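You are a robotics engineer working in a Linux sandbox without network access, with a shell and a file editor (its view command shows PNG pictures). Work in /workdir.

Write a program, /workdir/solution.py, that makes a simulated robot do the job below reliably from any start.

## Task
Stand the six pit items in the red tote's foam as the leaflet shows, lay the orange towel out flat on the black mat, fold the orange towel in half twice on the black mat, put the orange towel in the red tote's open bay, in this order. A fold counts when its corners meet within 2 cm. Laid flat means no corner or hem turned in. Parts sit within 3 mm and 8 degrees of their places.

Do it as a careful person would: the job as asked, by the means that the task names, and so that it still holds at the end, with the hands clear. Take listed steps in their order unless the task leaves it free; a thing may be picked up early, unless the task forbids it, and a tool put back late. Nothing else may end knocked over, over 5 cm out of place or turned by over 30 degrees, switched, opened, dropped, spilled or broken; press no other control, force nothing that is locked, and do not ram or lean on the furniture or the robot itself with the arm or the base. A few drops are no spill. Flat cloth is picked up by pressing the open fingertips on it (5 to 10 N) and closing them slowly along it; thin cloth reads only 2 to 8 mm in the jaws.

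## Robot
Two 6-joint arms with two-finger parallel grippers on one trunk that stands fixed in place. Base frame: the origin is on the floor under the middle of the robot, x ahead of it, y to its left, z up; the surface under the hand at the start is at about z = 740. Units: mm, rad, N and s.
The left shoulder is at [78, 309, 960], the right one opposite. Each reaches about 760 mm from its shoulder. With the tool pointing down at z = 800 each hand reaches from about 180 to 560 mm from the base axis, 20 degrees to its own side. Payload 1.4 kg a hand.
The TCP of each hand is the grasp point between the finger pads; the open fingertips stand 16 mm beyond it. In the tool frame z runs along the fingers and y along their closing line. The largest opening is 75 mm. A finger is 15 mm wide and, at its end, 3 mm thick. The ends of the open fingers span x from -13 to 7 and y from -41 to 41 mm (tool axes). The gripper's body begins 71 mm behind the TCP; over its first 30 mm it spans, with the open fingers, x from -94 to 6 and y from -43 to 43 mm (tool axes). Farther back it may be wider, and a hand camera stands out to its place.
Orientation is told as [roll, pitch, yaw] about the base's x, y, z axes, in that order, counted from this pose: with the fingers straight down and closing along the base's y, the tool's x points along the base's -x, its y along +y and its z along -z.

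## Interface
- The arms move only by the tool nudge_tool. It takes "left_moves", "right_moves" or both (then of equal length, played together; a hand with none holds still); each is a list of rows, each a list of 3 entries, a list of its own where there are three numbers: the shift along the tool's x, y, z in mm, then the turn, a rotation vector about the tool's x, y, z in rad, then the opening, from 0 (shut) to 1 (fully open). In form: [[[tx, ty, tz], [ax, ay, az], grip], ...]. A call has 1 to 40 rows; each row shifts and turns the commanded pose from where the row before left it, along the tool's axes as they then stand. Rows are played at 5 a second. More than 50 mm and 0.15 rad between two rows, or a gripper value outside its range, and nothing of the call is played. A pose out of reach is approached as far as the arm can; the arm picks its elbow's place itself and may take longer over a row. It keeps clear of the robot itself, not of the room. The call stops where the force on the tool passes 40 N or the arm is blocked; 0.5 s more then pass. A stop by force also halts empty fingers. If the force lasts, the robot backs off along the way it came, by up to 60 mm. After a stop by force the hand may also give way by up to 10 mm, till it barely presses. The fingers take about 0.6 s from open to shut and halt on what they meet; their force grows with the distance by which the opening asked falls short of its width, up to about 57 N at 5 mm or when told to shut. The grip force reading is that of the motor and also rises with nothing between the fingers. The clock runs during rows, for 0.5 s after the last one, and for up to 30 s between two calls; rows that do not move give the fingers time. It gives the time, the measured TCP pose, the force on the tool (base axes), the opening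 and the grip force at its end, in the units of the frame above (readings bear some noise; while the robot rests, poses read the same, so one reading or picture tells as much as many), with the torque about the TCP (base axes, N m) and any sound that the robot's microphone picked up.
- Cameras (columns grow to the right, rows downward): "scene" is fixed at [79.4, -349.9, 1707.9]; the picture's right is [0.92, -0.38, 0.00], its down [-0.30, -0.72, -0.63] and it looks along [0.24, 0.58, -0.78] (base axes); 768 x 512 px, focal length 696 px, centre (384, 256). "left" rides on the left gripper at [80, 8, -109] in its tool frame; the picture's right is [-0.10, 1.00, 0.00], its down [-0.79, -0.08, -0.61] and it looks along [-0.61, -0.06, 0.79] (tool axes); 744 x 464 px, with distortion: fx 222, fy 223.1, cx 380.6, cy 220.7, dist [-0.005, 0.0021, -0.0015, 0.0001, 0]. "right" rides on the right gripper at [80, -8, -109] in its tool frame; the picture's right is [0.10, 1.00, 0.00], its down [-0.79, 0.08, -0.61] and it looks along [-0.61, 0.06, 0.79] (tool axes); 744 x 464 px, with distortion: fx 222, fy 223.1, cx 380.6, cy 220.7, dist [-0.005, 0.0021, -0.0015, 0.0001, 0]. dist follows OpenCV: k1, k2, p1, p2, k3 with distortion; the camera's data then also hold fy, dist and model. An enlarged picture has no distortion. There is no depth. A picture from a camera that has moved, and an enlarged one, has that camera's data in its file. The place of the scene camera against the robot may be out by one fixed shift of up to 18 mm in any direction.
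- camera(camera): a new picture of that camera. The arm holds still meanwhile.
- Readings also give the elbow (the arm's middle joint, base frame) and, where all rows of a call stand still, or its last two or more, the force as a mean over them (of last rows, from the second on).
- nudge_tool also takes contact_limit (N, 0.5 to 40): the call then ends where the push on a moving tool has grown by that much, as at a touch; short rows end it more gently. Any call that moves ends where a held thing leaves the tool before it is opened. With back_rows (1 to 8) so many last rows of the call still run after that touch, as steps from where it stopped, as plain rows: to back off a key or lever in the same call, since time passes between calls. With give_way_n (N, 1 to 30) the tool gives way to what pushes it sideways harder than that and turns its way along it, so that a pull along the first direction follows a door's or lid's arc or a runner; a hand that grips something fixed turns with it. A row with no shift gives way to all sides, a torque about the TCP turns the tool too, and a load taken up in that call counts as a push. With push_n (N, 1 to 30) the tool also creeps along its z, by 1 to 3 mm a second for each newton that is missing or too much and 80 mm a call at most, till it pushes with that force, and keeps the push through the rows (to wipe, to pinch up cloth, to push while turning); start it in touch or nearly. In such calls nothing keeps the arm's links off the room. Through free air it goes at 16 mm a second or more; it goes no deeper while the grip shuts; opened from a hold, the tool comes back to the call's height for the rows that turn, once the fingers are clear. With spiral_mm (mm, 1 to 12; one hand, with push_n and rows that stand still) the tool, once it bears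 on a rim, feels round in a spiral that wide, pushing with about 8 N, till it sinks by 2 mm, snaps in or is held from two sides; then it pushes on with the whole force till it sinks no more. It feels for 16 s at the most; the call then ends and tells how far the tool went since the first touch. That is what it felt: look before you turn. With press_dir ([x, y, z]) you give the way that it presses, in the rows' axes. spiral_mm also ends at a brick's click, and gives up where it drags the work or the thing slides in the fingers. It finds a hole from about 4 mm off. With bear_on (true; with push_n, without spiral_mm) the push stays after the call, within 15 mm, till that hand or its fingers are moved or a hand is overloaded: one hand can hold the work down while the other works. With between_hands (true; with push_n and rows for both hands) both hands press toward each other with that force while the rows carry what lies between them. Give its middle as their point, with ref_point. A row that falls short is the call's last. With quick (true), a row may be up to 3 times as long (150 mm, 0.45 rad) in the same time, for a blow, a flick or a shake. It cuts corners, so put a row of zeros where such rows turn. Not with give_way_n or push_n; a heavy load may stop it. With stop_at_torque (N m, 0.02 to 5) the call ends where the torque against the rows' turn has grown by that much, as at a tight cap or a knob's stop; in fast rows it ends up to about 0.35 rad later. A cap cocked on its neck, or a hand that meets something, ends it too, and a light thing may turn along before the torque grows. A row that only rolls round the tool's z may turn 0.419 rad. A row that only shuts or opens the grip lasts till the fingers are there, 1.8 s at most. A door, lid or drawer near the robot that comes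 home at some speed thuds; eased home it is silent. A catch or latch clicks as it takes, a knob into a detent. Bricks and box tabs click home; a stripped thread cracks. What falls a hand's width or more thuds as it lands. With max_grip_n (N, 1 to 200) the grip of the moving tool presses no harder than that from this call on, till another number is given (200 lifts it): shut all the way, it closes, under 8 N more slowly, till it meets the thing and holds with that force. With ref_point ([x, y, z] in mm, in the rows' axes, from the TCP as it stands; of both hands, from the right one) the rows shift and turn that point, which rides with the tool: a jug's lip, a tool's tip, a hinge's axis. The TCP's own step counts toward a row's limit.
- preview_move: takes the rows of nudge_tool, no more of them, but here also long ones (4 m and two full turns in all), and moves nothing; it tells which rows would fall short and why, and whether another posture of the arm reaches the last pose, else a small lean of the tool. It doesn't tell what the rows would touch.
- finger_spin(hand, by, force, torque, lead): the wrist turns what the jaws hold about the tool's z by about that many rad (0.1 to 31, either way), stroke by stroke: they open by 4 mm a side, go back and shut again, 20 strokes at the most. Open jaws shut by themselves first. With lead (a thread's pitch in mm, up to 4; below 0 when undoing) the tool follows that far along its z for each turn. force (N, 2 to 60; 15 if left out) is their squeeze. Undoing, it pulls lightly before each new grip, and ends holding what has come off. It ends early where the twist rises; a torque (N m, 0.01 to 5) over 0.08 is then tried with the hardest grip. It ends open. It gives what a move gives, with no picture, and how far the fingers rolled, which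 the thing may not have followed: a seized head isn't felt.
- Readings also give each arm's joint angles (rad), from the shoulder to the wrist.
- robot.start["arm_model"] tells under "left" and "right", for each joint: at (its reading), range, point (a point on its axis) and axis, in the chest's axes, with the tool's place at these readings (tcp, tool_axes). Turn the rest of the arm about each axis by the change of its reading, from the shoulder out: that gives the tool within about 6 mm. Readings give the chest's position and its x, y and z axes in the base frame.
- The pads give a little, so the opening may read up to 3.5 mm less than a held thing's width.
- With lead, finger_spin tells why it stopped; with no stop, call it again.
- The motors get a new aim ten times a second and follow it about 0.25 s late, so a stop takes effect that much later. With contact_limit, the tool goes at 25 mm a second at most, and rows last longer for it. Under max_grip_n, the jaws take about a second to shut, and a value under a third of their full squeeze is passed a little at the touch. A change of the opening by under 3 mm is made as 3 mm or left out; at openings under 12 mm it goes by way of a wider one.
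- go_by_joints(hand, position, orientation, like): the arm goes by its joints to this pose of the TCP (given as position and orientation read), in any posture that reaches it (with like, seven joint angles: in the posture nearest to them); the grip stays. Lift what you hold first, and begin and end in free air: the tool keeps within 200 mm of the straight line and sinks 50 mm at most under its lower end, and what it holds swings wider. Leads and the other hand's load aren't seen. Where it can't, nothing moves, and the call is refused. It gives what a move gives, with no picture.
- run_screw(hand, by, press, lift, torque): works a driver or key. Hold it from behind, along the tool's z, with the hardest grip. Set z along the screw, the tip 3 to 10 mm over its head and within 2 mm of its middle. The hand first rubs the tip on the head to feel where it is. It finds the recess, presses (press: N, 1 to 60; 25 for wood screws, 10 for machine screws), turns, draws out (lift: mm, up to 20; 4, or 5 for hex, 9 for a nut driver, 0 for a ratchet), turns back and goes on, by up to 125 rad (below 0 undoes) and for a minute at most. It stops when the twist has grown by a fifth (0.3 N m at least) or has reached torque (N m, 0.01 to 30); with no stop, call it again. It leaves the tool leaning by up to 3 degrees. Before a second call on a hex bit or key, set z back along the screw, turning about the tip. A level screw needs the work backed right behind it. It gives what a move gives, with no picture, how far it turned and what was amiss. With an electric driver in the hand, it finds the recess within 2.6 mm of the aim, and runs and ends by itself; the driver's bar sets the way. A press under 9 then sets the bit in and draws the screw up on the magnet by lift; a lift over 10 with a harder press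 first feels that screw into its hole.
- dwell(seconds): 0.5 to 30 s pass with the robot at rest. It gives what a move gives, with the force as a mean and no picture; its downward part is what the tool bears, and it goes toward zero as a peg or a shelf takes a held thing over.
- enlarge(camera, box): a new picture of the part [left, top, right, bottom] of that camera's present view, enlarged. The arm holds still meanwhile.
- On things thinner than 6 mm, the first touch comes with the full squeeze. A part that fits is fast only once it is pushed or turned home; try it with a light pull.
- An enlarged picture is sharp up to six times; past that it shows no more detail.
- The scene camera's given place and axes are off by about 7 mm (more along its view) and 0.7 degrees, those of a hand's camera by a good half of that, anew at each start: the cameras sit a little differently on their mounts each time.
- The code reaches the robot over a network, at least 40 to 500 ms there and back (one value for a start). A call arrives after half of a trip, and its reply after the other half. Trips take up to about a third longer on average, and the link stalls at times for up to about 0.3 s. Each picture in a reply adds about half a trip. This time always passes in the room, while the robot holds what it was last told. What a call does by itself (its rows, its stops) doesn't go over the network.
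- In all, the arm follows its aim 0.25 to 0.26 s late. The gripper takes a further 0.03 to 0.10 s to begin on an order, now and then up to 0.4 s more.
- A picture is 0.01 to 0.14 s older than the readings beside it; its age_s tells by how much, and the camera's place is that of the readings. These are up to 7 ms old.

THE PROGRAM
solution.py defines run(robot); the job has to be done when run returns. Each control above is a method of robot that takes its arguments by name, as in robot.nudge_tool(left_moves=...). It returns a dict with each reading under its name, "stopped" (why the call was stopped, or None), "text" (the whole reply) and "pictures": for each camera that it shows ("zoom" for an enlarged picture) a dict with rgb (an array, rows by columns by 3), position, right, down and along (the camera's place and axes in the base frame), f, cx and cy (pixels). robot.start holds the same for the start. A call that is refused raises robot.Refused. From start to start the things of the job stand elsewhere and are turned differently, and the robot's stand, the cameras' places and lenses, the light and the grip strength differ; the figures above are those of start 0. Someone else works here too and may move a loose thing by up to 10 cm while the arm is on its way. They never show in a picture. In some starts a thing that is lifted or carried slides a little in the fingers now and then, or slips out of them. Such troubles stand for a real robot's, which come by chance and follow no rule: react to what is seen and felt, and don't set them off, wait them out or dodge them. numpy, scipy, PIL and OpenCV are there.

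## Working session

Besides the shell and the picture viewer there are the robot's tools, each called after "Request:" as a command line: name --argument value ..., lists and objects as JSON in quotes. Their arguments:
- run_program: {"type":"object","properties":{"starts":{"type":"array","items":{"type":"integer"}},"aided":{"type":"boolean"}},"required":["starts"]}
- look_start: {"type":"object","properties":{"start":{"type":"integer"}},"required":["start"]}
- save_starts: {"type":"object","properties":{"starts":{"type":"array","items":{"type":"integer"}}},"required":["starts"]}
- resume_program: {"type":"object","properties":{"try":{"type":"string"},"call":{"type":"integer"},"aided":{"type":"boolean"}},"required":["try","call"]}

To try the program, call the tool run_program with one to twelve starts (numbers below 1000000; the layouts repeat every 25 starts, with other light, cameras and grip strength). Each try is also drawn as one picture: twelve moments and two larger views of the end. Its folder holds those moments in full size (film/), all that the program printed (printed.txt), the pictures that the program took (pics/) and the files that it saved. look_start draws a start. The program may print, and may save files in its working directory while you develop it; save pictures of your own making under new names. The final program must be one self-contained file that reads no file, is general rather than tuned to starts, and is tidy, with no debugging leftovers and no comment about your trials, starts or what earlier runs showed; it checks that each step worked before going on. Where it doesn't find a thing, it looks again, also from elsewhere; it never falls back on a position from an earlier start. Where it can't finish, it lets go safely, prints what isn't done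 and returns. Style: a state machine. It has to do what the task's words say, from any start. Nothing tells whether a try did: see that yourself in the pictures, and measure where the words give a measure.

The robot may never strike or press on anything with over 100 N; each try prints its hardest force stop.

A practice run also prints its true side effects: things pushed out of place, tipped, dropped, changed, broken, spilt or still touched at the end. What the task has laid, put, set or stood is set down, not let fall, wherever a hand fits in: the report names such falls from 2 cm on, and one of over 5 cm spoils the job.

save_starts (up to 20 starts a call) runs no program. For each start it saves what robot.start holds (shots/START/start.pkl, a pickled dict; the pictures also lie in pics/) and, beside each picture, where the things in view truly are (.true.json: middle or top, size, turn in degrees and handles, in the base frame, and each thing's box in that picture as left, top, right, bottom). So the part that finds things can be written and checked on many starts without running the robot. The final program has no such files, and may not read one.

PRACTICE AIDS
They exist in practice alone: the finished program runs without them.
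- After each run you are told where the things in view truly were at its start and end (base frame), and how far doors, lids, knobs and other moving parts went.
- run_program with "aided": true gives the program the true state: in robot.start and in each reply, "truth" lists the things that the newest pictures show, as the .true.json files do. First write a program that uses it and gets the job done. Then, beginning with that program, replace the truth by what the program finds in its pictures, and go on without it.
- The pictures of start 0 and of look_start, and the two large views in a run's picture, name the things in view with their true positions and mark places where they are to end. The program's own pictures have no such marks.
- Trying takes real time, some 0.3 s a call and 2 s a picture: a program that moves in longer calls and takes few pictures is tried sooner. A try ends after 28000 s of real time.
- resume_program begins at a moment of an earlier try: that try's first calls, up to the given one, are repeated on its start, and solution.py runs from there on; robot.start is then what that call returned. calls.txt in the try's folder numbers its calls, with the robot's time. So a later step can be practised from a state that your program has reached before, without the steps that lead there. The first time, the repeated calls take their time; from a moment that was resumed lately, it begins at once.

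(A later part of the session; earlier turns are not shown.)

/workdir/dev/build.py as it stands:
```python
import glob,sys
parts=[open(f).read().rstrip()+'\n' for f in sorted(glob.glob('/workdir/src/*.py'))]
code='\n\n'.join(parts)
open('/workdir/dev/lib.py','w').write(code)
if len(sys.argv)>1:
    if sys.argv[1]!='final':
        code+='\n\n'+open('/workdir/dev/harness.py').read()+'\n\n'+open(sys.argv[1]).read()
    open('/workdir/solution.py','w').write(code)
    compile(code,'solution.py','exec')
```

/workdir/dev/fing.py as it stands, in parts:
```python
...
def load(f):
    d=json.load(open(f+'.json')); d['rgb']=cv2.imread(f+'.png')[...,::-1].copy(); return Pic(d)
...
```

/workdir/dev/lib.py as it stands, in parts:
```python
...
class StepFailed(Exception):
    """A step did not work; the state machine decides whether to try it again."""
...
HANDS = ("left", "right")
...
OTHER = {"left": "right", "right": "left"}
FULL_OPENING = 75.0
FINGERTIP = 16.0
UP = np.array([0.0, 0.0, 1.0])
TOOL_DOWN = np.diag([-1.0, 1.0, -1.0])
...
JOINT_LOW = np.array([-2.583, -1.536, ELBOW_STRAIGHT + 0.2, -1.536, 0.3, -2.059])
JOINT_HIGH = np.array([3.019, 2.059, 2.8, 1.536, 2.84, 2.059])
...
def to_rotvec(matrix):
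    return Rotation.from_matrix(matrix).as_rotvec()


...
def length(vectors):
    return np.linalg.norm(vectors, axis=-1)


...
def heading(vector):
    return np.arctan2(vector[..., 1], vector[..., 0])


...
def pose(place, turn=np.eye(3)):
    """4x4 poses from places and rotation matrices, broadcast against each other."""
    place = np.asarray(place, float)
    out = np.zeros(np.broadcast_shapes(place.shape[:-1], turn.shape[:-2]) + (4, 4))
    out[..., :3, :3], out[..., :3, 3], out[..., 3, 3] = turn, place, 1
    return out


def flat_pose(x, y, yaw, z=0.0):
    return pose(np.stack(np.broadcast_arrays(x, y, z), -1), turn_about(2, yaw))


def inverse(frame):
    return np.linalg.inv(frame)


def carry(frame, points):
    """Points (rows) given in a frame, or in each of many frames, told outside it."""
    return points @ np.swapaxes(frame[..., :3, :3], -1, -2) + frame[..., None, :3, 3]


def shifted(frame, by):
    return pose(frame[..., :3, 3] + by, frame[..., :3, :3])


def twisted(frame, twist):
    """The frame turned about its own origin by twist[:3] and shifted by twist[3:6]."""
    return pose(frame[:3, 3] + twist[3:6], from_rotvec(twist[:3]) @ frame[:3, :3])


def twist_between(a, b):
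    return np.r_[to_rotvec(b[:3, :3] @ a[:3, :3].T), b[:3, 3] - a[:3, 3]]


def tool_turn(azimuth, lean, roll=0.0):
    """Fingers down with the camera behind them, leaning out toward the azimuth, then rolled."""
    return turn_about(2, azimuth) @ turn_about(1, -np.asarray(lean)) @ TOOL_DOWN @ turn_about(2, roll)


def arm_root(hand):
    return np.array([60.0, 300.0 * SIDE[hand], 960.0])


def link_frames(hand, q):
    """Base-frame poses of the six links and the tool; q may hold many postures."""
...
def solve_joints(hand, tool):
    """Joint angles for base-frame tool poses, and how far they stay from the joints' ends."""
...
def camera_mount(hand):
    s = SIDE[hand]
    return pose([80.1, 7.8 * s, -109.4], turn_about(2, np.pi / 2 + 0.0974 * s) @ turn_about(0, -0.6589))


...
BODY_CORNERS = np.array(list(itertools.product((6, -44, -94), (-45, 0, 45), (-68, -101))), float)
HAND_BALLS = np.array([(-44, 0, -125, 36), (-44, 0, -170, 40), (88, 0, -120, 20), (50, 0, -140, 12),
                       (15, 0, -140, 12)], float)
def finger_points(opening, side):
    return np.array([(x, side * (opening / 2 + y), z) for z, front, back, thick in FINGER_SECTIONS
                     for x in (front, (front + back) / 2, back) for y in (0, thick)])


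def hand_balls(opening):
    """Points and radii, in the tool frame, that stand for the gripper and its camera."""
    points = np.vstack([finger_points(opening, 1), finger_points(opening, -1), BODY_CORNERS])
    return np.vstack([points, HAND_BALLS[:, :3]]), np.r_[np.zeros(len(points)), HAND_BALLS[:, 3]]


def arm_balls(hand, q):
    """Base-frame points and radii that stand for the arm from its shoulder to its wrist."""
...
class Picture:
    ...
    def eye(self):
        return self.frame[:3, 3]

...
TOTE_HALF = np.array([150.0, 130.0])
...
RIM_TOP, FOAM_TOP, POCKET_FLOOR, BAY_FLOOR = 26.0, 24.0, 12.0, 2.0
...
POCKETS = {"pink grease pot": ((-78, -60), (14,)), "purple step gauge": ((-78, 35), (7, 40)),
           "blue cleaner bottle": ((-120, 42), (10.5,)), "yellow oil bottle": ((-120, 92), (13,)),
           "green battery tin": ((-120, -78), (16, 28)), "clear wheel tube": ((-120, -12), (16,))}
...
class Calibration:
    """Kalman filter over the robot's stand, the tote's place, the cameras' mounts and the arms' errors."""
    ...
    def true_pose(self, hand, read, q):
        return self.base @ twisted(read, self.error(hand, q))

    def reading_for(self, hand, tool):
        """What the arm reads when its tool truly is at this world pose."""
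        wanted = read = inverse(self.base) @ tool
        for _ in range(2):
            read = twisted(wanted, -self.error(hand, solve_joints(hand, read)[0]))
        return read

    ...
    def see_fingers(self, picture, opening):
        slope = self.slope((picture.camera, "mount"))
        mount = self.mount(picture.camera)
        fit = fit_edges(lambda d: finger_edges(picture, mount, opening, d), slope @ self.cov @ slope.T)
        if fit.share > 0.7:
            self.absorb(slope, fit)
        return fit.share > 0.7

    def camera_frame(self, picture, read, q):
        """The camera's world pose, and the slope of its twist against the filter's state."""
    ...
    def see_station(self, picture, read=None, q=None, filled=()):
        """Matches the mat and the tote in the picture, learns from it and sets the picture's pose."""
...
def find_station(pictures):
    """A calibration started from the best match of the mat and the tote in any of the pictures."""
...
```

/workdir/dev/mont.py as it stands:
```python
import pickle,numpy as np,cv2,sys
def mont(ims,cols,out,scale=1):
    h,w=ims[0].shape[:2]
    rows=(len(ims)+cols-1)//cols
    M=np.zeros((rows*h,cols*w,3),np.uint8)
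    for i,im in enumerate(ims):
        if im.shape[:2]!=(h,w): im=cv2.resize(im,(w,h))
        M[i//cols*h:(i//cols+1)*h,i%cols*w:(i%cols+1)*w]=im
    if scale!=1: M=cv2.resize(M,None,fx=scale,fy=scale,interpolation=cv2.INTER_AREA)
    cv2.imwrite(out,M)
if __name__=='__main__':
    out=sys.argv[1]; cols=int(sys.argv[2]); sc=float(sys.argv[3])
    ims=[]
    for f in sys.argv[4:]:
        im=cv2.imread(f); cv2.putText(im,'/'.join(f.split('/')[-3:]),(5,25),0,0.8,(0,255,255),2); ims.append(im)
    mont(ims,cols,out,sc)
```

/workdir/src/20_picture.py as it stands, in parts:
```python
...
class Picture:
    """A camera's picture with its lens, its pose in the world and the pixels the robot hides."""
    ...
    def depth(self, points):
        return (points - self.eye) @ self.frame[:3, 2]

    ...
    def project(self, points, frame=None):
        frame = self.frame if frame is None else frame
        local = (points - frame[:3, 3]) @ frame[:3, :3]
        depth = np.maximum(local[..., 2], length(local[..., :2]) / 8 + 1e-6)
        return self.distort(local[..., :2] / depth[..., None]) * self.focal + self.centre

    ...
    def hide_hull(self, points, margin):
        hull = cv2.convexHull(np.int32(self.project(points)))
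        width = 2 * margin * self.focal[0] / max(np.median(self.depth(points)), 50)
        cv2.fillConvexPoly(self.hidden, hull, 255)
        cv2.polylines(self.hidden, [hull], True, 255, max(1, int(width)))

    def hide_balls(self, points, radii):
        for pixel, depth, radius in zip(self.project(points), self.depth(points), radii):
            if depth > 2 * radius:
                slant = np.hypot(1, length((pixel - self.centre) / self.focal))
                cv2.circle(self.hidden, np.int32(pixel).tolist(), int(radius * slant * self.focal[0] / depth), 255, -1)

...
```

```bash
cd /workdir; cat > src/30_rig.py <<'E'
# ---------------------------------------------------------------- moving and looking

@dataclass
class Block:
    """An upright obstacle: the pose of its foot, its radius or half sides, and its height."""
    frame: np.ndarray
    half: tuple
    height: float

    def distance(self, points):
        local = (points - self.frame[:3, 3]) @ self.frame[:3, :3]
        across = length(local[..., :2])[..., None] if len(self.half) == 1 else abs(local[..., :2])
        out = np.concatenate([across - self.half, local[..., 2:] - self.height], -1)
        return length(np.maximum(out, 0)) + np.minimum(out.max(-1), 0)


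def room_distance(points):
    """Distance to what stands round the mat: sill, window, leaflet, and the next table's things."""
    x, y, z = np.moveaxis(points, -1, 0)
    sill = np.maximum(320 - y, z - 140)
    window = 385 - y
    leaflet = np.maximum(np.maximum(0.9 * (172 + 0.45 * z - x), y - 40), z - 270)
    next_table = np.maximum(y + 565, z - 80)
    return np.minimum(np.minimum(sill, window), np.minimum(leaflet, next_table))


def between(a, b, speed, turn_speed=0.12):
    """Poses on the straight way from a to b, one for each row."""
    twist = twist_between(a, b)
    count = int(np.ceil(max(length(twist[3:]) / speed, length(twist[:3]) / turn_speed, 1)))
    return [twisted(a, twist * (i + 1) / count) for i in range(count)]


class Rig:
    """The robot, moved and read in the world frame."""

    def __init__(self, robot):
        self.robot = robot
        self.readings = dict(robot.start)
        self.aim = {hand: self.read(hand) for hand in HANDS}
        self.opening = {hand: min(self.width(hand), FULL_OPENING) for hand in HANDS}
        self.calibration = None
        self.blocks = {}
        self.filled = set()
        self.load = dict.fromkeys(HANDS)

    def call(self, control, **arguments):
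        try:
            reply = getattr(self.robot, control)(**arguments)
        except self.robot.Refused as refusal:
            raise StepFailed(f"{control} was refused: {refusal}") from refusal
        self.readings.update(reply)
        return reply

    def read(self, hand):
        turn = Rotation.from_euler("xyz", self.readings[hand + "_orientation"]).as_matrix()
        return pose(self.readings[hand + "_position"], turn @ TOOL_DOWN)

    def joints(self, hand):
        return np.delete(self.readings[hand + "_joint angles"], 2)

    def width(self, hand):
        return self.readings[hand + "_gripper_width"]

    def tool(self, hand):
        return self.calibration.true_pose(hand, self.read(hand), self.joints(hand))

    def root(self, hand):
        return carry(self.calibration.base, arm_root(hand)[None])[0]

    def solve(self, hand, tools):
        return solve_joints(hand, inverse(self.calibration.base) @ tools)

    def body(self, hand, q, opening=None):
        """World points and radii of the whole arm and of what it holds."""
        arm, arm_radii = arm_balls(hand, q)
        points, radii = hand_balls(self.opening[hand] if opening is None else opening)
        if self.load[hand] is not None:
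            points, radii = np.vstack([points, self.load[hand]]), np.r_[radii, np.zeros(len(self.load[hand]))]
        points = np.concatenate([carry(link_frames(hand, q)[6], points), arm], -2)
        return carry(self.calibration.base, points), np.r_[radii, arm_radii]

    def bulk(self, hand, q):
        """A few large balls round the arm, for keeping the two arms apart."""
        arm, radii = arm_balls(hand, q)
        balls = np.vstack([HAND_BALLS, [(-5, 0, -5, 25), (-25, 35, -55, 40), (-25, -35, -55, 40), (-60, 0, -85, 55)]])
        points = np.concatenate([carry(link_frames(hand, q)[6], balls[:, :3]), arm], -2)
        return carry(self.calibration.base, points), np.r_[balls[:, 3], radii]

    def arms_apart(self, hand, q, other_q):
        (a, a_radii), (b, b_radii) = self.bulk(hand, q), self.bulk(OTHER[hand], other_q)
        return (length(a[..., :, None, :] - b[..., None, :, :]) - a_radii[:, None] - b_radii).min((-1, -2))

    def distance(self, points, spare=()):
        """Distance from points to the nearest obstacle that is not spared."""
        base = self.calibration.base
        blocks = {"trunk": Block(base @ pose([40, 0, 0]), (135, 445), 860),
                  "mast": Block(base @ pose([-30, 0, 0]), (60,), 2000),
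                  "tote": Block(self.calibration.tote, tuple(TOTE_HALF), RIM_TOP), **self.blocks}
        nearest = room_distance(points)
        if "table" not in spare:
            nearest = np.minimum(nearest, points[..., 2])
        for name, block in blocks.items():
            if name not in spare:
                nearest = np.minimum(nearest, block.distance(points))
        return nearest

    def clearance(self, hand, q, spare=(), opening=None):
        points, radii = self.body(hand, q, opening)
        return (self.distance(points, spare) - radii).min(-1)

    def play(self, aims, openings=None, **options):
        """Plays base-frame aims row by row; tells why the robot stopped, or None."""
        count = max(len(way) for way in aims.values())
        for first in range(0, count, 40):
            moves, reached = {}, dict(self.aim)
            for hand, way in aims.items():
                rows = moves[hand + "_moves"] = []
                widths = np.broadcast_to((openings or {}).get(hand, self.opening[hand]), count)
                for i in range(first, min(first + 40, count)):
                    goal = way[min(i, len(way) - 1)]
                    step = inverse(reached[hand]) @ goal
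                    reached[hand], self.opening[hand] = goal, float(np.clip(widths[i], 0, FULL_OPENING))
                    rows.append([step[:3, 3].tolist(), to_rotvec(step[:3, :3]).tolist(),
                                 self.opening[hand] / FULL_OPENING])
            stopped = self.call("nudge_tool", **moves, **options)["stopped"]
            for hand in aims:
                behind = twist_between(reached[hand], self.read(hand))
                strayed = length(behind[3:]) > 25 or length(behind[:3]) > 0.1
                self.aim[hand] = self.read(hand) if stopped or strayed or "push_n" in options else reached[hand]
            if stopped:
                return stopped
        return None

    def follow(self, ways, openings=None, **options):
        """Takes the hands through world poses, one for each row."""
        aims = {hand: [self.aim[hand]] + [self.calibration.reading_for(hand, tool) for tool in way]
                for hand, way in ways.items()}
        lead = {hand: between(way[0], way[1], 48, 0.145)[:-1] for hand, way in aims.items()}
        extra = max(len(rows) for rows in lead.values())
        aims = {hand: way[:1] * (extra - len(lead[hand])) + lead[hand] + way[1:] for hand, way in aims.items()}
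        return self.play(aims, openings, **options)

    def move(self, hand, goal, speed=30, opening=None, **options):
        """Takes one hand straight to a world pose, at so many mm a row."""
        way = between(self.aim[hand], self.calibration.reading_for(hand, goal), speed)
        return self.play({hand: way}, None if opening is None else {hand: opening}, **options)

    def shift(self, hand, by, speed=20, **options):
        """Shifts the hand's aim by a world vector."""
        goal = shifted(self.aim[hand], np.asarray(by) @ self.calibration.base[:3, :3])
        return self.play({hand: between(self.aim[hand], goal, speed)}, **options)

    def settle(self, hand, goal, within=0.6, tries=5):
        """Works the soft, sticky joints up to a nearby pose."""
        for _ in range(tries):
            miss = twist_between(self.read(hand), self.calibration.reading_for(hand, goal))
            if length(miss[3:]) < within and length(miss[:3]) < 0.02:
                return
            aim = twisted(self.aim[hand], miss * np.repeat([0.5, 0.9], 3))
            self.play({hand: between(self.aim[hand], aim, 10) + [aim]})

    def grip(self, hand, opening, rows=1, **options):
        widths = np.linspace(min(self.width(hand), FULL_OPENING), opening, rows + 1)[1:]
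        return self.play({hand: [self.aim[hand]] * rows}, {hand: widths}, **options)

    def route(self, hand, goal_q, spare=()):
        """Postures on a clear way through the joints' space."""
        start, other_q = self.joints(hand), self.joints(OTHER[hand])
        share = np.linspace(0, 1, 25)[:, None]
        straight = start + share * (goal_q - start)
        rng = np.random.default_rng(0)

        def room(q):
            return np.minimum(self.clearance(hand, q, spare), self.arms_apart(hand, q, other_q))

        ends = room(np.array([start, goal_q]))
        need = np.minimum(25, np.minimum(ends[0] - 1 + 120 * share[:, 0], ends[1] - 1 + 120 * share[::-1, 0]))
        bow, shape = np.zeros((2, 6)), np.sin(np.pi * share * [1, 2])
        for size, count in ((0, 1), (0.2, 60), (0.3, 80), (0.3, 80), (0.2, 80)):
            bows = bow + size * rng.normal(size=(count, 2, 6)) * [[1], [0.4]] * [0.5, 1, 1, 1, 0.5, 0.3]
            bows[0] = bow
            ways = np.clip(straight + shape @ bows, np.minimum(JOINT_LOW + 0.02, straight),
                           np.maximum(JOINT_HIGH - 0.02, straight))
            lack = np.maximum(need - room(ways), 0)
            best = np.argmin(lack.sum(1) + 3 * length(bows.reshape(count, -1)))
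            bow = bows[best]
            if lack[best].max() < 1:
                return ways[best]
        if (room(ways[best]) < np.minimum(need, 8)).any():
            raise StepFailed(f"the {hand} arm has no clear way")
        return ways[best]

    def travel(self, hand, goal, opening=None, spare=(), speed=45):
        """Takes one hand through free air to a world pose."""
        goal_q, margin = solve_joints(hand, self.calibration.reading_for(hand, goal))
        if margin < -0.25:
            raise StepFailed(f"the {hand} arm does not reach")
        way = self.route(hand, np.clip(goal_q, JOINT_LOW + 0.01, JOINT_HIGH - 0.01), spare)
        tools = link_frames(hand, way)[6]
        steps = np.array([twist_between(a, b) for a, b in zip(tools, tools[1:])])
        time = np.r_[0, np.cumsum(np.maximum(length(steps[:, 3:]) / speed, length(steps[:, :3]) / 0.135) + 1e-6)]
        rows = np.linspace(0, time[-1], int(np.ceil(time[-1])) + 1)[1:]
        aims = list(link_frames(hand, np.column_stack([np.interp(rows, time, angles) for angles in way.T]))[6])
        aims = between(self.aim[hand], aims[0], 49, 0.148) + aims[1:] + aims[-1:]
        stopped = self.play({hand: aims}, None if opening is None else {hand: opening})
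        if stopped or length(self.read(hand)[:3, 3] - aims[-1][:3, 3]) > 25:
            raise StepFailed(f"the {hand} arm fell short ({stopped})")

    def rest_pose(self, hand):
        """A raised pose near the arm's own shoulder that is clear of the room and of the work."""
        swings = np.radians(np.arange(-50, 80, 10))
        q = np.tile([0, -0.55, 2.15, 1.2, np.pi / 2, 0], (len(swings), 1))
        q[:, 0] = -swings
        merit = np.minimum(self.clearance(hand, q), 50) + 10 * swings
        return self.calibration.base @ link_frames(hand, q[merit.argmax()])[6]

    def rest(self, hand):
        goal = self.rest_pose(hand)
        if length(goal[:3, 3] - self.tool(hand)[:3, 3]) > 60:
            self.travel(hand, goal)

    def register(self, picture):
        """Finds the picture's true pose, with the robot's own parts masked out."""
        hand = picture.camera
        arm = () if hand == "scene" else (self.read(hand), self.joints(hand))
        picture.frame, _ = self.calibration.camera_frame(picture, *(arm or (None, None)))
        for other in HANDS:
            tool = self.tool(other)
            parts = [finger_points(self.width(other), side) for side in (1, -1)] + [BODY_CORNERS]
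            if other == hand:
                parts = [piece for finger in parts[:2] for piece in (finger[:24], finger[18:])] + parts[2:]
                parts.append(np.array(list(itertools.product((-14, -44), (-32, 32), (-100, -175))), float))
            else:
                picture.hide_balls(*self.body(other, self.joints(other)))
            for points in parts + ([] if self.load[other] is None else [self.load[other]]):
                if other == hand or picture.depth(carry(tool, points)).min() > 30:
                    picture.hide_hull(carry(tool, points), 1.5 if other == hand else 6)
        self.calibration.see_station(picture, *arm, filled=self.filled)
        return picture

    def look(self, camera, around=None, margin=15):
        """A registered picture; enlarged round the given world points, if any."""
        if around is None:
            return self.register(Picture(self.call("camera", camera=camera)["pictures"][camera], camera))
        lens = Picture(self.robot.start["pictures"][camera], camera)
        arm = (None, None) if camera == "scene" else (self.read(camera), self.joints(camera))
        lens.frame, _ = self.calibration.camera_frame(lens, *arm)
        pixels = np.clip(lens.project(around), 0, lens.size)
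        low, high = pixels.min(0) - margin, pixels.max(0) + margin
        size = lens.size * np.clip(((high - low) / lens.size).max(), 1 / 5.5, 0.97)
        corner = np.clip((low + high - size) / 2, 0, lens.size - size)
        reply = self.call("enlarge", camera=camera, box=np.r_[corner, corner + size].astype(int).tolist())
        return self.register(Picture(reply["pictures"]["zoom"], camera))

    def viewpoint(self, hand, target, distance, steep=1.0):
        """A clear tool pose whose camera sees the target, ahead of the fingertips, from high above."""
        azimuth, lean, roll, far, ahead = (grid.ravel() for grid in np.meshgrid(
            heading(target - self.root(hand)) + np.radians([-30, -15, 0, 15, 30]), np.radians(np.arange(-10, 80, 8)),
            [0.0], distance * np.array([0.85, 1, 1.2, 1.5]), np.radians([-12, -4, 4, 12, 20])))
        turn = tool_turn(azimuth, lean, roll)
        sight = np.column_stack([-np.sin(ahead), 0 * ahead, np.cos(ahead)]) * far[:, None]
        tools = pose(target - np.einsum("nij,nj->ni", turn, sight + camera_mount(hand)[:3, 3]), turn)
        q, margin = self.solve(hand, tools)
        cost = (steep * abs(lean + ahead) + abs(np.log(far / distance)) + 0.5 * abs(ahead - 0.1)
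                + 0.2 * abs(q[:, 5]) + 20 * np.maximum(0.1 - margin, 0)
                + 0.1 * np.maximum(35 - self.clearance(hand, q), 0))
        return tools[cost.argmin()]

    def make_way(self, hand, goal):
        """Rests the other arm if it is near this hand's way to the goal."""
        way = np.linspace(self.joints(hand), self.solve(hand, goal)[0], 8)
        if self.arms_apart(hand, way, self.joints(OTHER[hand])).min() < 70:
            self.rest(OTHER[hand])

    def go(self, hand, goal, **options):
        self.make_way(hand, goal)
        self.travel(hand, goal, **options)
E
cat > dev/harness.py <<'E'
import sys, os, time, pickle, traceback, io
class Spy:
    def __init__(s, robot):
        s.r = robot; s.start = robot.start; s.Refused = robot.Refused; s.n = 0; s.truth = {}; s.t0=time.time(); s.rig=None
        s.upd(robot.start); s.log=open('log.txt','w',buffering=1)
    def upd(s, r):
        for t in r.get('truth') or []: s.truth[t['name']] = t
    def __getattr__(s, name):
        def f(**k):
            t = time.time(); r = getattr(s.r, name)(**k); s.n += 1; s.upd(r)
            o = f'  [{s.n}] {name} '
            for h in ('left','right'):
                if h+'_moves' in k and name=='nudge_tool':
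                    o += f"{h[0]}x{len(k[h+'_moves'])} p{r[h+'_position']} F{r[h+'_wrist_force']} w{r[h+'_gripper_width']} g{r[h+'_grip_force']} "
            o += ' '.join(f'{a}={b}' for a, b in k.items() if not a.endswith('_moves'))
            extra=[l for l in r['text'].split('\n') if not l.startswith(('left_','right_','time_s','chest','taken','enlarged')) and 'joints allow' not in l]
            s.log.write(o + f" t={r.get('time_s')} real={time.time()-t:.1f} {r['stopped'] or ''} {extra or ''}\n")
            return r
        return f
SPY=None
def dbg(*a): SPY.log.write(' '.join(str(np.round(x,2) if isinstance(x,(np.ndarray,float)) else x) for x in a)+'\n')
def keep(name,obj): pickle.dump(obj,open(name+'.pkl','wb'))
def picdump(p): return dict(camera=p.camera,rgb=p.rgb.astype(np.uint8),focal=p.focal,centre=p.centre,dist=p.dist,frame=p.frame,hidden=p.hidden,locked=p.locked)
def wtruth(name):
    m=SPY.truth['black mat']; W=inverse(flat_pose(m['top'][0],m['top'][1],np.radians(m['yaw']+90),742.)); t=SPY.truth[name]
    if 'own_corners' in t: return carry(W,np.array(t['own_corners'])).round(), t['lies_open']
    return carry(W,np.array([t['centre']]))[0].round(1), t['yaw']-m['yaw']-90, t['tilt']
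_see=Calibration.see_station
def _see2(self,p,*a,**k):
    f=_see(self,p,*a,**k)
    if SPY:
        dbg(f'     fix {p.camera} {f.matched} {f.share:.2f} d',np.degrees(f.change[:3]).round(1),f.change[3:6].round(1),'sd',np.sqrt(np.diag(f.cov))[3:6].round(1))
        d=picdump(p); d['truth']=dict(SPY.truth)
        if SPY.rig and SPY.rig.calibration: d['tools']={h:SPY.rig.tool(h) for h in HANDS}; d['widths']={h:SPY.rig.width(h) for h in HANDS}; d['tote']=self.tote
        d['rgb']=cv2.imencode('.png',d['rgb'])[1]; d['hidden']=cv2.imencode('.png',d['hidden'])[1]
        keep(f'p{SPY.n:03d}_{p.camera}',d)
    return f
Calibration.see_station=_see2
_init=Rig.__init__
def _init2(self,robot): _init(self,robot); SPY.rig=self
Rig.__init__=_init2
def harness(fn):
    def run(robot):
        global SPY
        np.set_printoptions(suppress=True,linewidth=200)
        SPY = Spy(robot); out=sys.stdout; sys.stdout=SPY.log
        try: fn(SPY)
        except Exception: SPY.log.write(traceback.format_exc()); out.write(traceback.format_exc()[-600:])
        sys.stdout=out; print('real %.0f s'%(time.time()-SPY.t0))
    return run
E
cat > dev/e1.py <<'E'
@harness
def run(robot):
    rig=Rig(robot)
    pics=[Picture(robot.start['pictures'][c],c) for c in('scene','left','right')]
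    cal=rig.calibration=find_station(pics)
    for p in pics:
        if p.camera!='scene': cal.see_fingers(p,75.)
        rig.register(p)
    tips=np.vstack([finger_points(75,s)[:24] for s in(1,-1)])
    for h,spots in(('right',[(-60,-215),(-100,-30)]),('left',[(-100,-30),(-120,100)])):
        for tgt in([0,-100,0],[-100,-350,0]):
            rig.go(h,rig.viewpoint(h,np.array(tgt,float),300)); rig.look(h)
            p=rig.look(h,carry(rig.tool(h),tips)); dbg(cal.see_fingers(p,75.),cal[h,'mount'])
        for name in POCKETS:
            c,yaw,_=wtruth(name)
            for st in((0.1,) if h=='left' else (1.,)):
                rig.go(h,rig.viewpoint(h,c,170,st)); rig.look(h); rig.look(h,c+45*np.vstack([np.eye(3),-np.eye(3)]),3)
        for s in spots:
            p=np.array([*s,FINGERTIP+100.]); T=pose(p,tool_turn(heading(p-rig.root(h)),0.))
            rig.go(h,T,opening=20); rig.move(h,shifted(T,-88*UP)); rig.settle(h,shifted(T,-88*UP)); rig.look(h); dbg('above',rig.tool(h)[:3,3])
            for i in range(8):
                rig.shift(h,-UP*(8 if i==0 else 2)); dbg('z',rig.tool(h)[:3,3])
            rig.look(h); dbg('touch',rig.tool(h)[:3,3])
            rig.shift(h,UP*20); dbg('z',rig.tool(h)[:3,3])
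            rig.shift(h,-UP*25,3,contact_limit=5); dbg('contact',rig.tool(h)[:3,3])
            rig.shift(h,UP*0); dbg('z',rig.tool(h)[:3,3])
            rig.shift(h,UP*20); dbg('z+20',rig.tool(h)[:3,3])
            rig.play({h:[rig.aim[h]]*15},push_n=6);  dbg('push',rig.tool(h)[:3,3])
            rig.shift(h,UP*100); dbg('z+100',rig.tool(h)[:3,3])
E
python3 dev/build.py dev/e1.py; wc -l solution.py
```

```text
997 solution.py
```

Request:
run_program --starts '[1]' --aided true

```text
start 1: the program ran to its end; ended at 42 s after 44 calls; force stops 0; side effects: none; picture: runs/006_start1/film.png
truly, at the start (base frame, mm): yellow oil bottle middle [413.0, 93.0, 781.0], turned 48.0 degrees; blue cleaner bottle middle [525.0, 49.0, 778.0], turned -31.0 degrees; clear wheel tube middle [455.0, 0.0, 766.0], turned -134.0 degrees; green battery tin middle [492.0, 180.0, 759.0], turned -11.0 degrees; purple step gauge middle [408.0, 18.0, 756.0], turned -91.0 degrees; pink grease pot middle [289.0, 36.0, 759.0], turned -20.0 degrees; orange towel middle [433.0, 266.0, 767.0], its own corners [[349.0, 308.0, 745.0], [451.0, 195.0, 745.0], [368.0, 248.0, 761.0], [529.0, 362.0, 749.0]], 22% lying open; black mat top [435.0, 160.0, 742.0], turned -90.0 degrees; red tote's open bay top [471.0, -230.0, 744.0], turned -90.0 degrees; red tote middle [425.0, -230.0, 754.0], turned -90.0 degrees
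truly, at the end (base frame, mm): yellow oil bottle middle [413.0, 93.0, 781.0], turned 48.0 degrees; blue cleaner bottle middle [525.0, 49.0, 778.0], turned -31.0 degrees; clear wheel tube middle [455.0, 0.0, 766.0], turned -134.0 degrees; green battery tin middle [492.0, 180.0, 759.0], turned -11.0 degrees; purple step gauge middle [408.0, 18.0, 756.0], turned -91.0 degrees; pink grease pot middle [289.0, 36.0, 759.0], turned -20.0 degrees; orange towel middle [433.0, 266.0, 767.0], its own corners [[349.0, 308.0, 745.0], [451.0, 195.0, 745.0], [368.0, 248.0, 761.0], [529.0, 362.0, 749.0]], 22% lying open; black mat top [435.0, 160.0, 742.0], turned -90.0 degrees; red tote's open bay top [471.0, -230.0, 744.0], turned -90.0 degrees; red tote middle [425.0, -230.0, 754.0], turned -90.0 degrees; pit kit leaflet middle [790.0, -152.0, 873.0], turned -96.0 degrees; black motor box middle [340.0, -470.0, 758.0], turned 7.0 degrees
Traceback (most recent call last):
  File "solution.py", line 963, in run
    try: fn(SPY)
         ~~^^^^^
  File "solution.py", line 988, in run
    rig.go(h,T,opening=20); rig.move(h,shifted(T,-88*UP)); rig.settle(h,shifted(T,-88*UP)); rig.look(h); dbg('above',rig.tool(h)[:3,3])
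    ~~~~~~^^^^^^^^^^^^^^^^
  File "solution.py", line 914, in go
    self.travel(hand, goal, **options)
    ~~~~~~~~~~~^^^^^^^^^^^^^^^^^^^^^^^
  File "solution.py", line 834, in travel
    raise StepFailed(f"the {hand} arm does not reach")
<run_path>.StepFailed: the right arm does not reach
real 41 s
```

```bash
cd /workdir; wc -l src/*; cut -c1-170 runs/006_start1/log.txt | head -80
```

```text
   18 src/00_head.py
  166 src/10_arm.py
  177 src/20_picture.py
  267 src/25_station.py
  278 src/30_rig.py
  906 total
     fix scene 299 0.99 d [-0.1 -0.1  0.3] [  0.6 -15.9   8.1] sd [1.7 1.2 1.9]
     fix left 288 0.98 d [ 0.3 -1.3 -1.6] [ 1.3 -1.8 -0.7] sd [0.7 0.7 0.5]
     fix right 287 0.96 d [-2.   0.5  0.9] [ 5.9 -7.1  1.6] sd [0.8 0.6 0.6]
  [1] nudge_tool lx8 p[189.4, 408.4, 999.9] F[1.6, 0.5, 0.6] w75.0 g0.1  t=4.8 real=1.9  
  [2] nudge_tool rx8 p[451.5, 91.5, 979.2] F[-4.0, -4.7, -2.5] w75.0 g0.2  t=6.9 real=1.1  
  [3] camera camera=right t=None real=1.5  
     fix right 80 0.87 d [-0.3  0.3 -0. ] [-0.5 -1.3  0.2] sd [1.4 1.5 1.1]
  [4] enlarge camera=right box=[278, 169, 475, 292] t=None real=1.2  ['3.77 times; it has an f, cx and cy of its own']
     fix right 11 0.92 d [-0.  0. -0.] [ 0.1 -0.1  0.1] sd [1.3 1.4 1. ]
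True [ 0.    0.01 -0.   -3.65  1.54  1.69]
  [5] nudge_tool rx7 p[395.6, -151.3, 924.8] F[5.0, 2.8, 0.4] w75.0 g0.1  t=9.4 real=1.0  
  [6] camera camera=right t=None real=1.1  
     fix right 241 0.91 d [0.2 0.  0.2] [ 0.9  1.3 -0. ] sd [0.7 0.4 0.3]
  [7] enlarge camera=right box=[278, 169, 475, 293] t=None real=0.9  ['3.74 times; it has an f, cx and cy of its own']
     fix right 49 1.00 d [ 0.   0.1 -0. ] [0.1 0.2 0. ] sd [0.7 0.4 0.4]
True [ 0.    0.01 -0.   -3.71  1.5   1.65]
  [8] nudge_tool rx8 p[327.5, 116.2, 834.1] F[-3.4, -4.9, -1.2] w75.0 g0.1  t=12.0 real=0.9  
  [9] camera camera=right t=None real=1.3  
     fix right 59 0.80 d [-0.2 -0.1 -0.1] [ 1.  -1.5  1.1] sd [0.6 0.8 0.9]
  [10] enlarge camera=right box=[309, 0, 474, 102] t=None real=0.8  ['4.51 times; it has an f, cx and cy of its own']
     fix right 0 0.00 d [0. 0. 0.] [0. 0. 0.] sd [0.7 0.9 0.9]
  [11] nudge_tool rx5 p[463.6, 91.5, 858.1] F[-4.1, -3.5, -0.3] w75.0 g0.1  t=13.9 real=0.7  
  [12] camera camera=right t=None real=1.1  
     fix right 79 0.81 d [0.1 0.  0.2] [-0.2  0.7 -0.2] sd [0.7 0.5 0.4]
  [13] enlarge camera=right box=[292, 0, 476, 114] t=None real=0.9  ['4.04 times; it has an f, cx and cy of its own']
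     fix right 0 0.00 d [0. 0. 0.] [0. 0. 0.] sd [0.7 0.6 0.5]
  [14] nudge_tool rx4 p[544.5, 82.5, 877.7] F[-0.7, 0.1, -0.4] w75.0 g0.0  t=15.7 real=0.6  
  [15] camera camera=right t=None real=1.1  
     fix right 49 0.72 d [-0.1  0.2  0.1] [-0.9 -0.  -0.6] sd [0.8 0.8 0.7]
  [16] enlarge camera=right box=[280, 0, 458, 111] t=None real=0.9  ['4.18 times; it has an f, cx and cy of its own']
     fix right 0 0.00 d [0. 0. 0.] [0. 0. 0.] sd [0.8 0.9 0.8]
  [17] nudge_tool rx4 p[441.6, 143.2, 873.0] F[1.6, 1.6, -1.2] w75.0 g0.0  t=17.4 real=0.6  
  [18] camera camera=right t=None real=1.3  
     fix right 74 0.80 d [-0.  -0.  -0.1] [ 0.6 -0.1 -0.4] sd [0.7 0.8 0.5]
  [19] enlarge camera=right box=[312, 0, 472, 99] t=None real=0.8  ['4.65 times; it has an f, cx and cy of its own']
     fix right 0 0.00 d [0. 0. 0.] [0. 0. 0.] sd [0.7 0.8 0.5]
  [20] nudge_tool rx4 p[497.6, 207.5, 875.9] F[-6.8, -8.0, -0.9] w75.0 g0.0  t=19.2 real=0.6  
  [21] camera camera=right t=None real=1.1  
     fix right 39 0.66 d [-0.3  0.3 -0.1] [-0.8 -1.  -1.8] sd [0.9 0.9 0.7]
  [22] enlarge camera=right box=[303, 0, 469, 103] t=None real=0.9  ['4.48 times; it has an f, cx and cy of its own']
     fix right 0 0.00 d [0. 0. 0.] [0. 0. 0.] sd [0.9 1.  0.7]
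  [23] nudge_tool rx5 p[499.8, 53.8, 853.9] F[4.4, 3.9, 0.1] w75.0 g0.0  t=21.2 real=0.8  
  [24] camera camera=right t=None real=1.1  
     fix right 50 0.70 d [ 0.1 -0.1  0.2] [0.2 0.7 0.4] sd [0.8 0.6 0.6]
  [25] enlarge camera=right box=[294, 0, 452, 98] t=None real=1.0  ['4.71 times; it has an f, cx and cy of its own']
     fix right 0 0.00 d [0. 0. 0.] [0. 0. 0.] sd [0.8 0.6 0.6]
  [26] nudge_tool rx5 p[375.0, -46.8, 850.6] F[3.8, 3.3, -0.4] w20.2 g0.1  t=23.1 real=0.7  
  [27] nudge_tool rx3 p[376.9, -46.3, 772.8] F[1.8, 1.3, 0.8] w20.2 g0.0  t=24.2 real=0.8  
  [28] nudge_tool rx2 p[374.6, -48.8, 768.0] F[0.9, 1.4, 1.3] w20.2 g0.0  t=25.2 real=0.4  
  [29] camera camera=right t=None real=1.1  
     fix right 122 0.87 d [-0.2  0.   0. ] [ 0.1 -0.   0.3] sd [0.3 0.2 0.4]
above [ -60.18 -215.52   27.56]
  [30] nudge_tool rx1 p[373.8, -49.7, 761.1] F[-5.3, -3.2, 1.3] w20.2 g0.1  t=26.3 real=0.4  
z [ -60.9  -216.39   20.74]
  [31] nudge_tool rx1 p[372.5, -50.5, 758.2] F[-3.0, -1.7, 0.6] w20.2 g0.0  t=27.0 real=0.3  
z [ -62.15 -217.16   17.92]
  [32] nudge_tool rx1 p[372.4, -50.4, 757.3] F[-2.6, -1.1, 0.9] w20.2 g0.0  t=27.8 real=0.3  
z [ -62.25 -217.07   17.01]
  [33] nudge_tool rx1 p[372.5, -50.4, 757.0] F[-2.5, -1.7, 3.5] w20.2 g0.4  t=28.6 real=0.3  
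z [ -62.14 -217.05   16.74]
  [34] nudge_tool rx1 p[372.6, -50.4, 757.1] F[-0.7, -0.3, 3.0] w20.2 g0.1  t=29.4 real=0.7  
z [ -62.05 -217.06   16.81]
  [35] nudge_tool rx1 p[372.5, -50.4, 756.9] F[-1.9, -1.8, 4.5] w20.2 g0.0  t=30.1 real=0.3  
z [ -62.15 -217.06   16.62]
  [36] nudge_tool rx1 p[372.3, -50.3, 756.6] F[-1.0, -2.7, 5.0] w20.2 g0.0  t=30.9 real=0.3  
z [ -62.35 -216.97   16.32]
  [37] nudge_tool rx1 p[372.3, -50.3, 756.6] F[-1.1, -0.9, 4.8] w20.2 g0.1  t=31.7 real=0.3  
z [ -62.34 -216.97   16.31]
  [38] camera camera=right t=None real=1.1  
     fix right 110 0.85 d [-0. -0. -0.] [ 0.3 -0.2  0.6] sd [0.3 0.1 0.3]
touch [ -61.95 -217.27   16.86]
  [39] nudge_tool rx2 p[369.2, -52.6, 759.2] F[-1.2, -1.0, -1.5] w20.2 g0.0  t=32.8 real=0.5  
z [ -64.96 -219.51   19.61]
  [40] nudge_tool rx9 p[373.7, -49.7, 757.9] F[3.2, 3.2, -0.9] w20.2 g0.1 contact_limit=5 t=34.6 real=0.7 stopped in row 6 (right hand): the force on the tool changed by 
contact [ -60.58 -216.67   18.14]
  [41] nudge_tool rx1 p[373.2, -50.1, 757.7] F[-0.7, -0.7, 0.0] w20.2 g0.0  t=35.4 real=0.7  
z [ -61.07 -217.07   17.95]
  [42] nudge_tool rx2 p[367.6, -53.7, 769.6] F[3.1, 2.6, -2.0] w20.2 g0.0  t=36.4 real=0.4  
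z+20 [ -66.59 -220.61   29.98]
  [43] nudge_tool rx15 p[374.2, -48.4, 756.7] F[-1.7, -0.4, 7.4] w20.2 g0.1 push_n=6 t=39.9 real=1.5  
```

```bash
cd /workdir; grep -E "\[(40|43|44)\]|^push|z\+100" runs/006_start1/log.txt; cd runs/006_start1/pics; python3 ../../../dev/mont.py ../../../pics/m1.jpg 3 0.8 $(ls *zoom.png | tail -6)
```

```text
  [40] nudge_tool rx9 p[373.7, -49.7, 757.9] F[3.2, 3.2, -0.9] w20.2 g0.1 contact_limit=5 t=34.6 real=0.7 stopped in row 6 (right hand): the force on the tool changed by as much as was asked; the commanded pose now lies on the row's line, as far along as the tool got ["stopped in row 6 (right hand): the force on the tool changed by as much as was asked; the commanded pose now lies on the row's line, as far along as the tool got"]
  [43] nudge_tool rx15 p[374.2, -48.4, 756.7] F[-1.7, -0.4, 7.4] w20.2 g0.1 push_n=6 t=39.9 real=1.5  
push [ -60.11 -215.41   16.87]
  [44] nudge_tool rx6 p[370.8, -51.3, 834.7] F[-0.7, 0.1, -1.0] w20.2 g0.0  t=41.7 real=1.0  
z+100 [ -63.64 -218.31   94.55]
```

View /workdir/pics/m1.jpg

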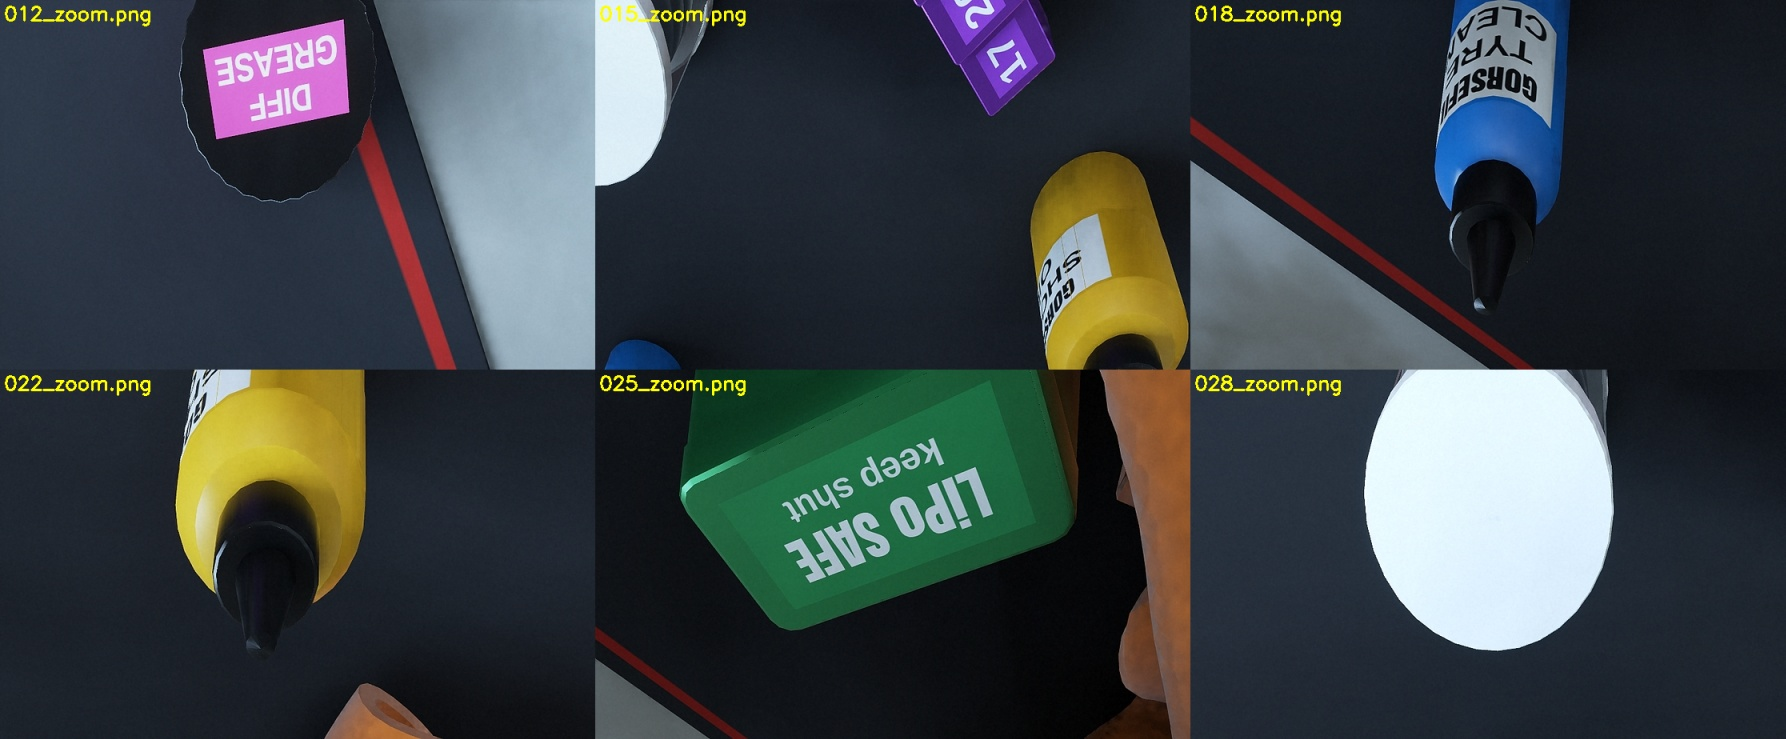

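```bash
cd /workdir; sed -i 's/np.radians(\[-12, -4, 4, 12, 20\])/np.radians([12, 18, 24, 30])/; s/0.5 \* abs(ahead - 0.1)/1.5 * abs(ahead - 0.3)/; s/np.radians(np.arange(-10, 80, 8))/np.radians(np.arange(-18, 80, 8))/' src/30_rig.py
cat > dev/e1.py <<'E'
@harness
def run(robot):
    rig=Rig(robot)
    pics=[Picture(robot.start['pictures'][c],c) for c in('scene','left','right')]
    cal=rig.calibration=find_station(pics)
    for p in pics:
        if p.camera!='scene': cal.see_fingers(p,75.)
        rig.register(p)
    for name in POCKETS:
        c,yaw,_=wtruth(name); rig.blocks[name]=Block(flat_pose(c[0],c[1],0),(20,),2*c[2])
    c=wtruth('orange towel')[0].mean(0); rig.blocks['towel']=Block(flat_pose(c[0],c[1],0),(100,),80)
    for h in('right','left'):
        for name in POCKETS:
            c,yaw,_=wtruth(name)
            rig.go(h,rig.viewpoint(h,c,190,-0.3 if h=='left' else 1)); rig.look(h); rig.look(h,c+45*np.vstack([np.eye(3),-np.eye(3)]),3)
    del rig.blocks['towel']
    h='left'; p=np.array([-10,110,130.]); T=pose(p,tool_turn(heading(p-rig.root(h)),0.))
    rig.go(h,T,opening=60); rig.move(h,shifted(T,-100*UP)); rig.look(h); rig.grip(h,0,5); rig.look(h)
    rig.move(h,T); rig.look('scene')
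    rig.move(h,pose([-10,110,280],tool_turn(-.3,.6))); rig.look('scene'); dbg(wtruth('orange towel'))
    rig.move(h,pose([-10,110,430],tool_turn(-.3,1.3))); rig.look('scene'); dbg(wtruth('orange towel'));rig.look(h); rig.look('right')
    rig.call('dwell',seconds=2); rig.look('scene'); dbg(wtruth('orange towel'))
E
python3 dev/build.py dev/e1.py
```

```text
(no output)
```

Request:
run_program --starts '[1]' --aided true

```text
start 1: the program ran to its end; ended at 59 s after 53 calls; force stops 0; side effects: pit towel is still touched; picture: runs/007_start1/film.png
truly, at the start (base frame, mm): yellow oil bottle middle [413.0, 93.0, 781.0], turned 48.0 degrees; blue cleaner bottle middle [525.0, 49.0, 778.0], turned -31.0 degrees; clear wheel tube middle [455.0, 0.0, 766.0], turned -134.0 degrees; green battery tin middle [492.0, 180.0, 759.0], turned -11.0 degrees; purple step gauge middle [408.0, 18.0, 756.0], turned -91.0 degrees; pink grease pot middle [289.0, 36.0, 759.0], turned -20.0 degrees; orange towel middle [433.0, 266.0, 767.0], its own corners [[349.0, 308.0, 745.0], [451.0, 195.0, 745.0], [368.0, 248.0, 761.0], [529.0, 362.0, 749.0]], 22% lying open; black mat top [435.0, 160.0, 742.0], turned -90.0 degrees; red tote's open bay top [471.0, -230.0, 744.0], turned -90.0 degrees; red tote middle [425.0, -230.0, 754.0], turned -90.0 degrees
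truly, at the end (base frame, mm): blue cleaner bottle middle [525.0, 49.0, 778.0], turned -31.0 degrees; clear wheel tube middle [455.0, 0.0, 766.0], turned -134.0 degrees; green battery tin middle [492.0, 180.0, 759.0], turned -11.0 degrees; purple step gauge middle [408.0, 18.0, 756.0], turned -91.0 degrees; orange towel middle [454.0, 266.0, 1107.0], its own corners [[443.0, 308.0, 1003.0], [520.0, 210.0, 978.0], [416.0, 248.0, 1088.0], [504.0, 320.0, 1042.0]], 14% lying open; red tote's open bay top [471.0, -230.0, 744.0], turned -90.0 degrees; black motor box middle [340.0, -470.0, 758.0], turned 7.0 degrees; yellow wheel box middle [348.0, -545.0, 755.0], turned -4.0 degrees; white shell box middle [395.0, -630.0, 774.0], turned 0.0 degrees; red tote middle [425.0, -230.0, 754.0], turned -90.0 degrees; shipping label middle [508.0, -505.0, 815.0], turned -90.0 degrees
real 85 s
```

```bash
cd /workdir; grep -v fix runs/007_start1/log.txt | tail -22 | cut -c1-200; cd runs/007_start1/pics; python3 ../../../dev/mont.py ../../../pics/m1.jpg 4 0.62 $(ls *zoom.png);  python3 ../../../dev/mont.py ../../../pics/m2.jpg 3 0.8 $(ls *.png | tail -8)
```

```text
  [44] nudge_tool lx4 p[424.3, 266.5, 863.0] F[-3.2, 0.3, -1.6] w12.6 g49.3  t=51.8 real=3.0  
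  [45] camera camera=scene t=None real=1.1  
  [46] nudge_tool lx6 p[426.2, 270.7, 1016.3] F[3.9, -0.2, 1.7] w12.5 g47.9  t=53.7 real=3.4  
  [47] camera camera=scene t=None real=1.2  
(array([[-18., 180., 135.],
       [ 46.,  49.,  57.],
       [-65., 103., 214.],
       [ 45., 150., 131.]]), 0.13)
  [48] nudge_tool lx6 p[428.1, 270.5, 1164.6] F[1.9, -0.3, 3.3] w12.3 g47.2  t=55.7 real=2.9  
  [49] camera camera=scene t=None real=1.2  
(array([[ 10., 160., 267.],
       [ 87.,  47., 237.],
       [-19.,  88., 346.],
       [ 69., 158., 299.]]), 0.13)
  [50] camera camera=left t=None real=1.7  
  [51] camera camera=right t=None real=2.0  
  [52] dwell seconds=2 t=58.8 real=4.0  
  [53] camera camera=scene t=None real=1.1  
(array([[  8., 148., 261.],
       [ 85.,  50., 236.],
       [-19.,  88., 346.],
       [ 69., 160., 300.]]), 0.14)
```

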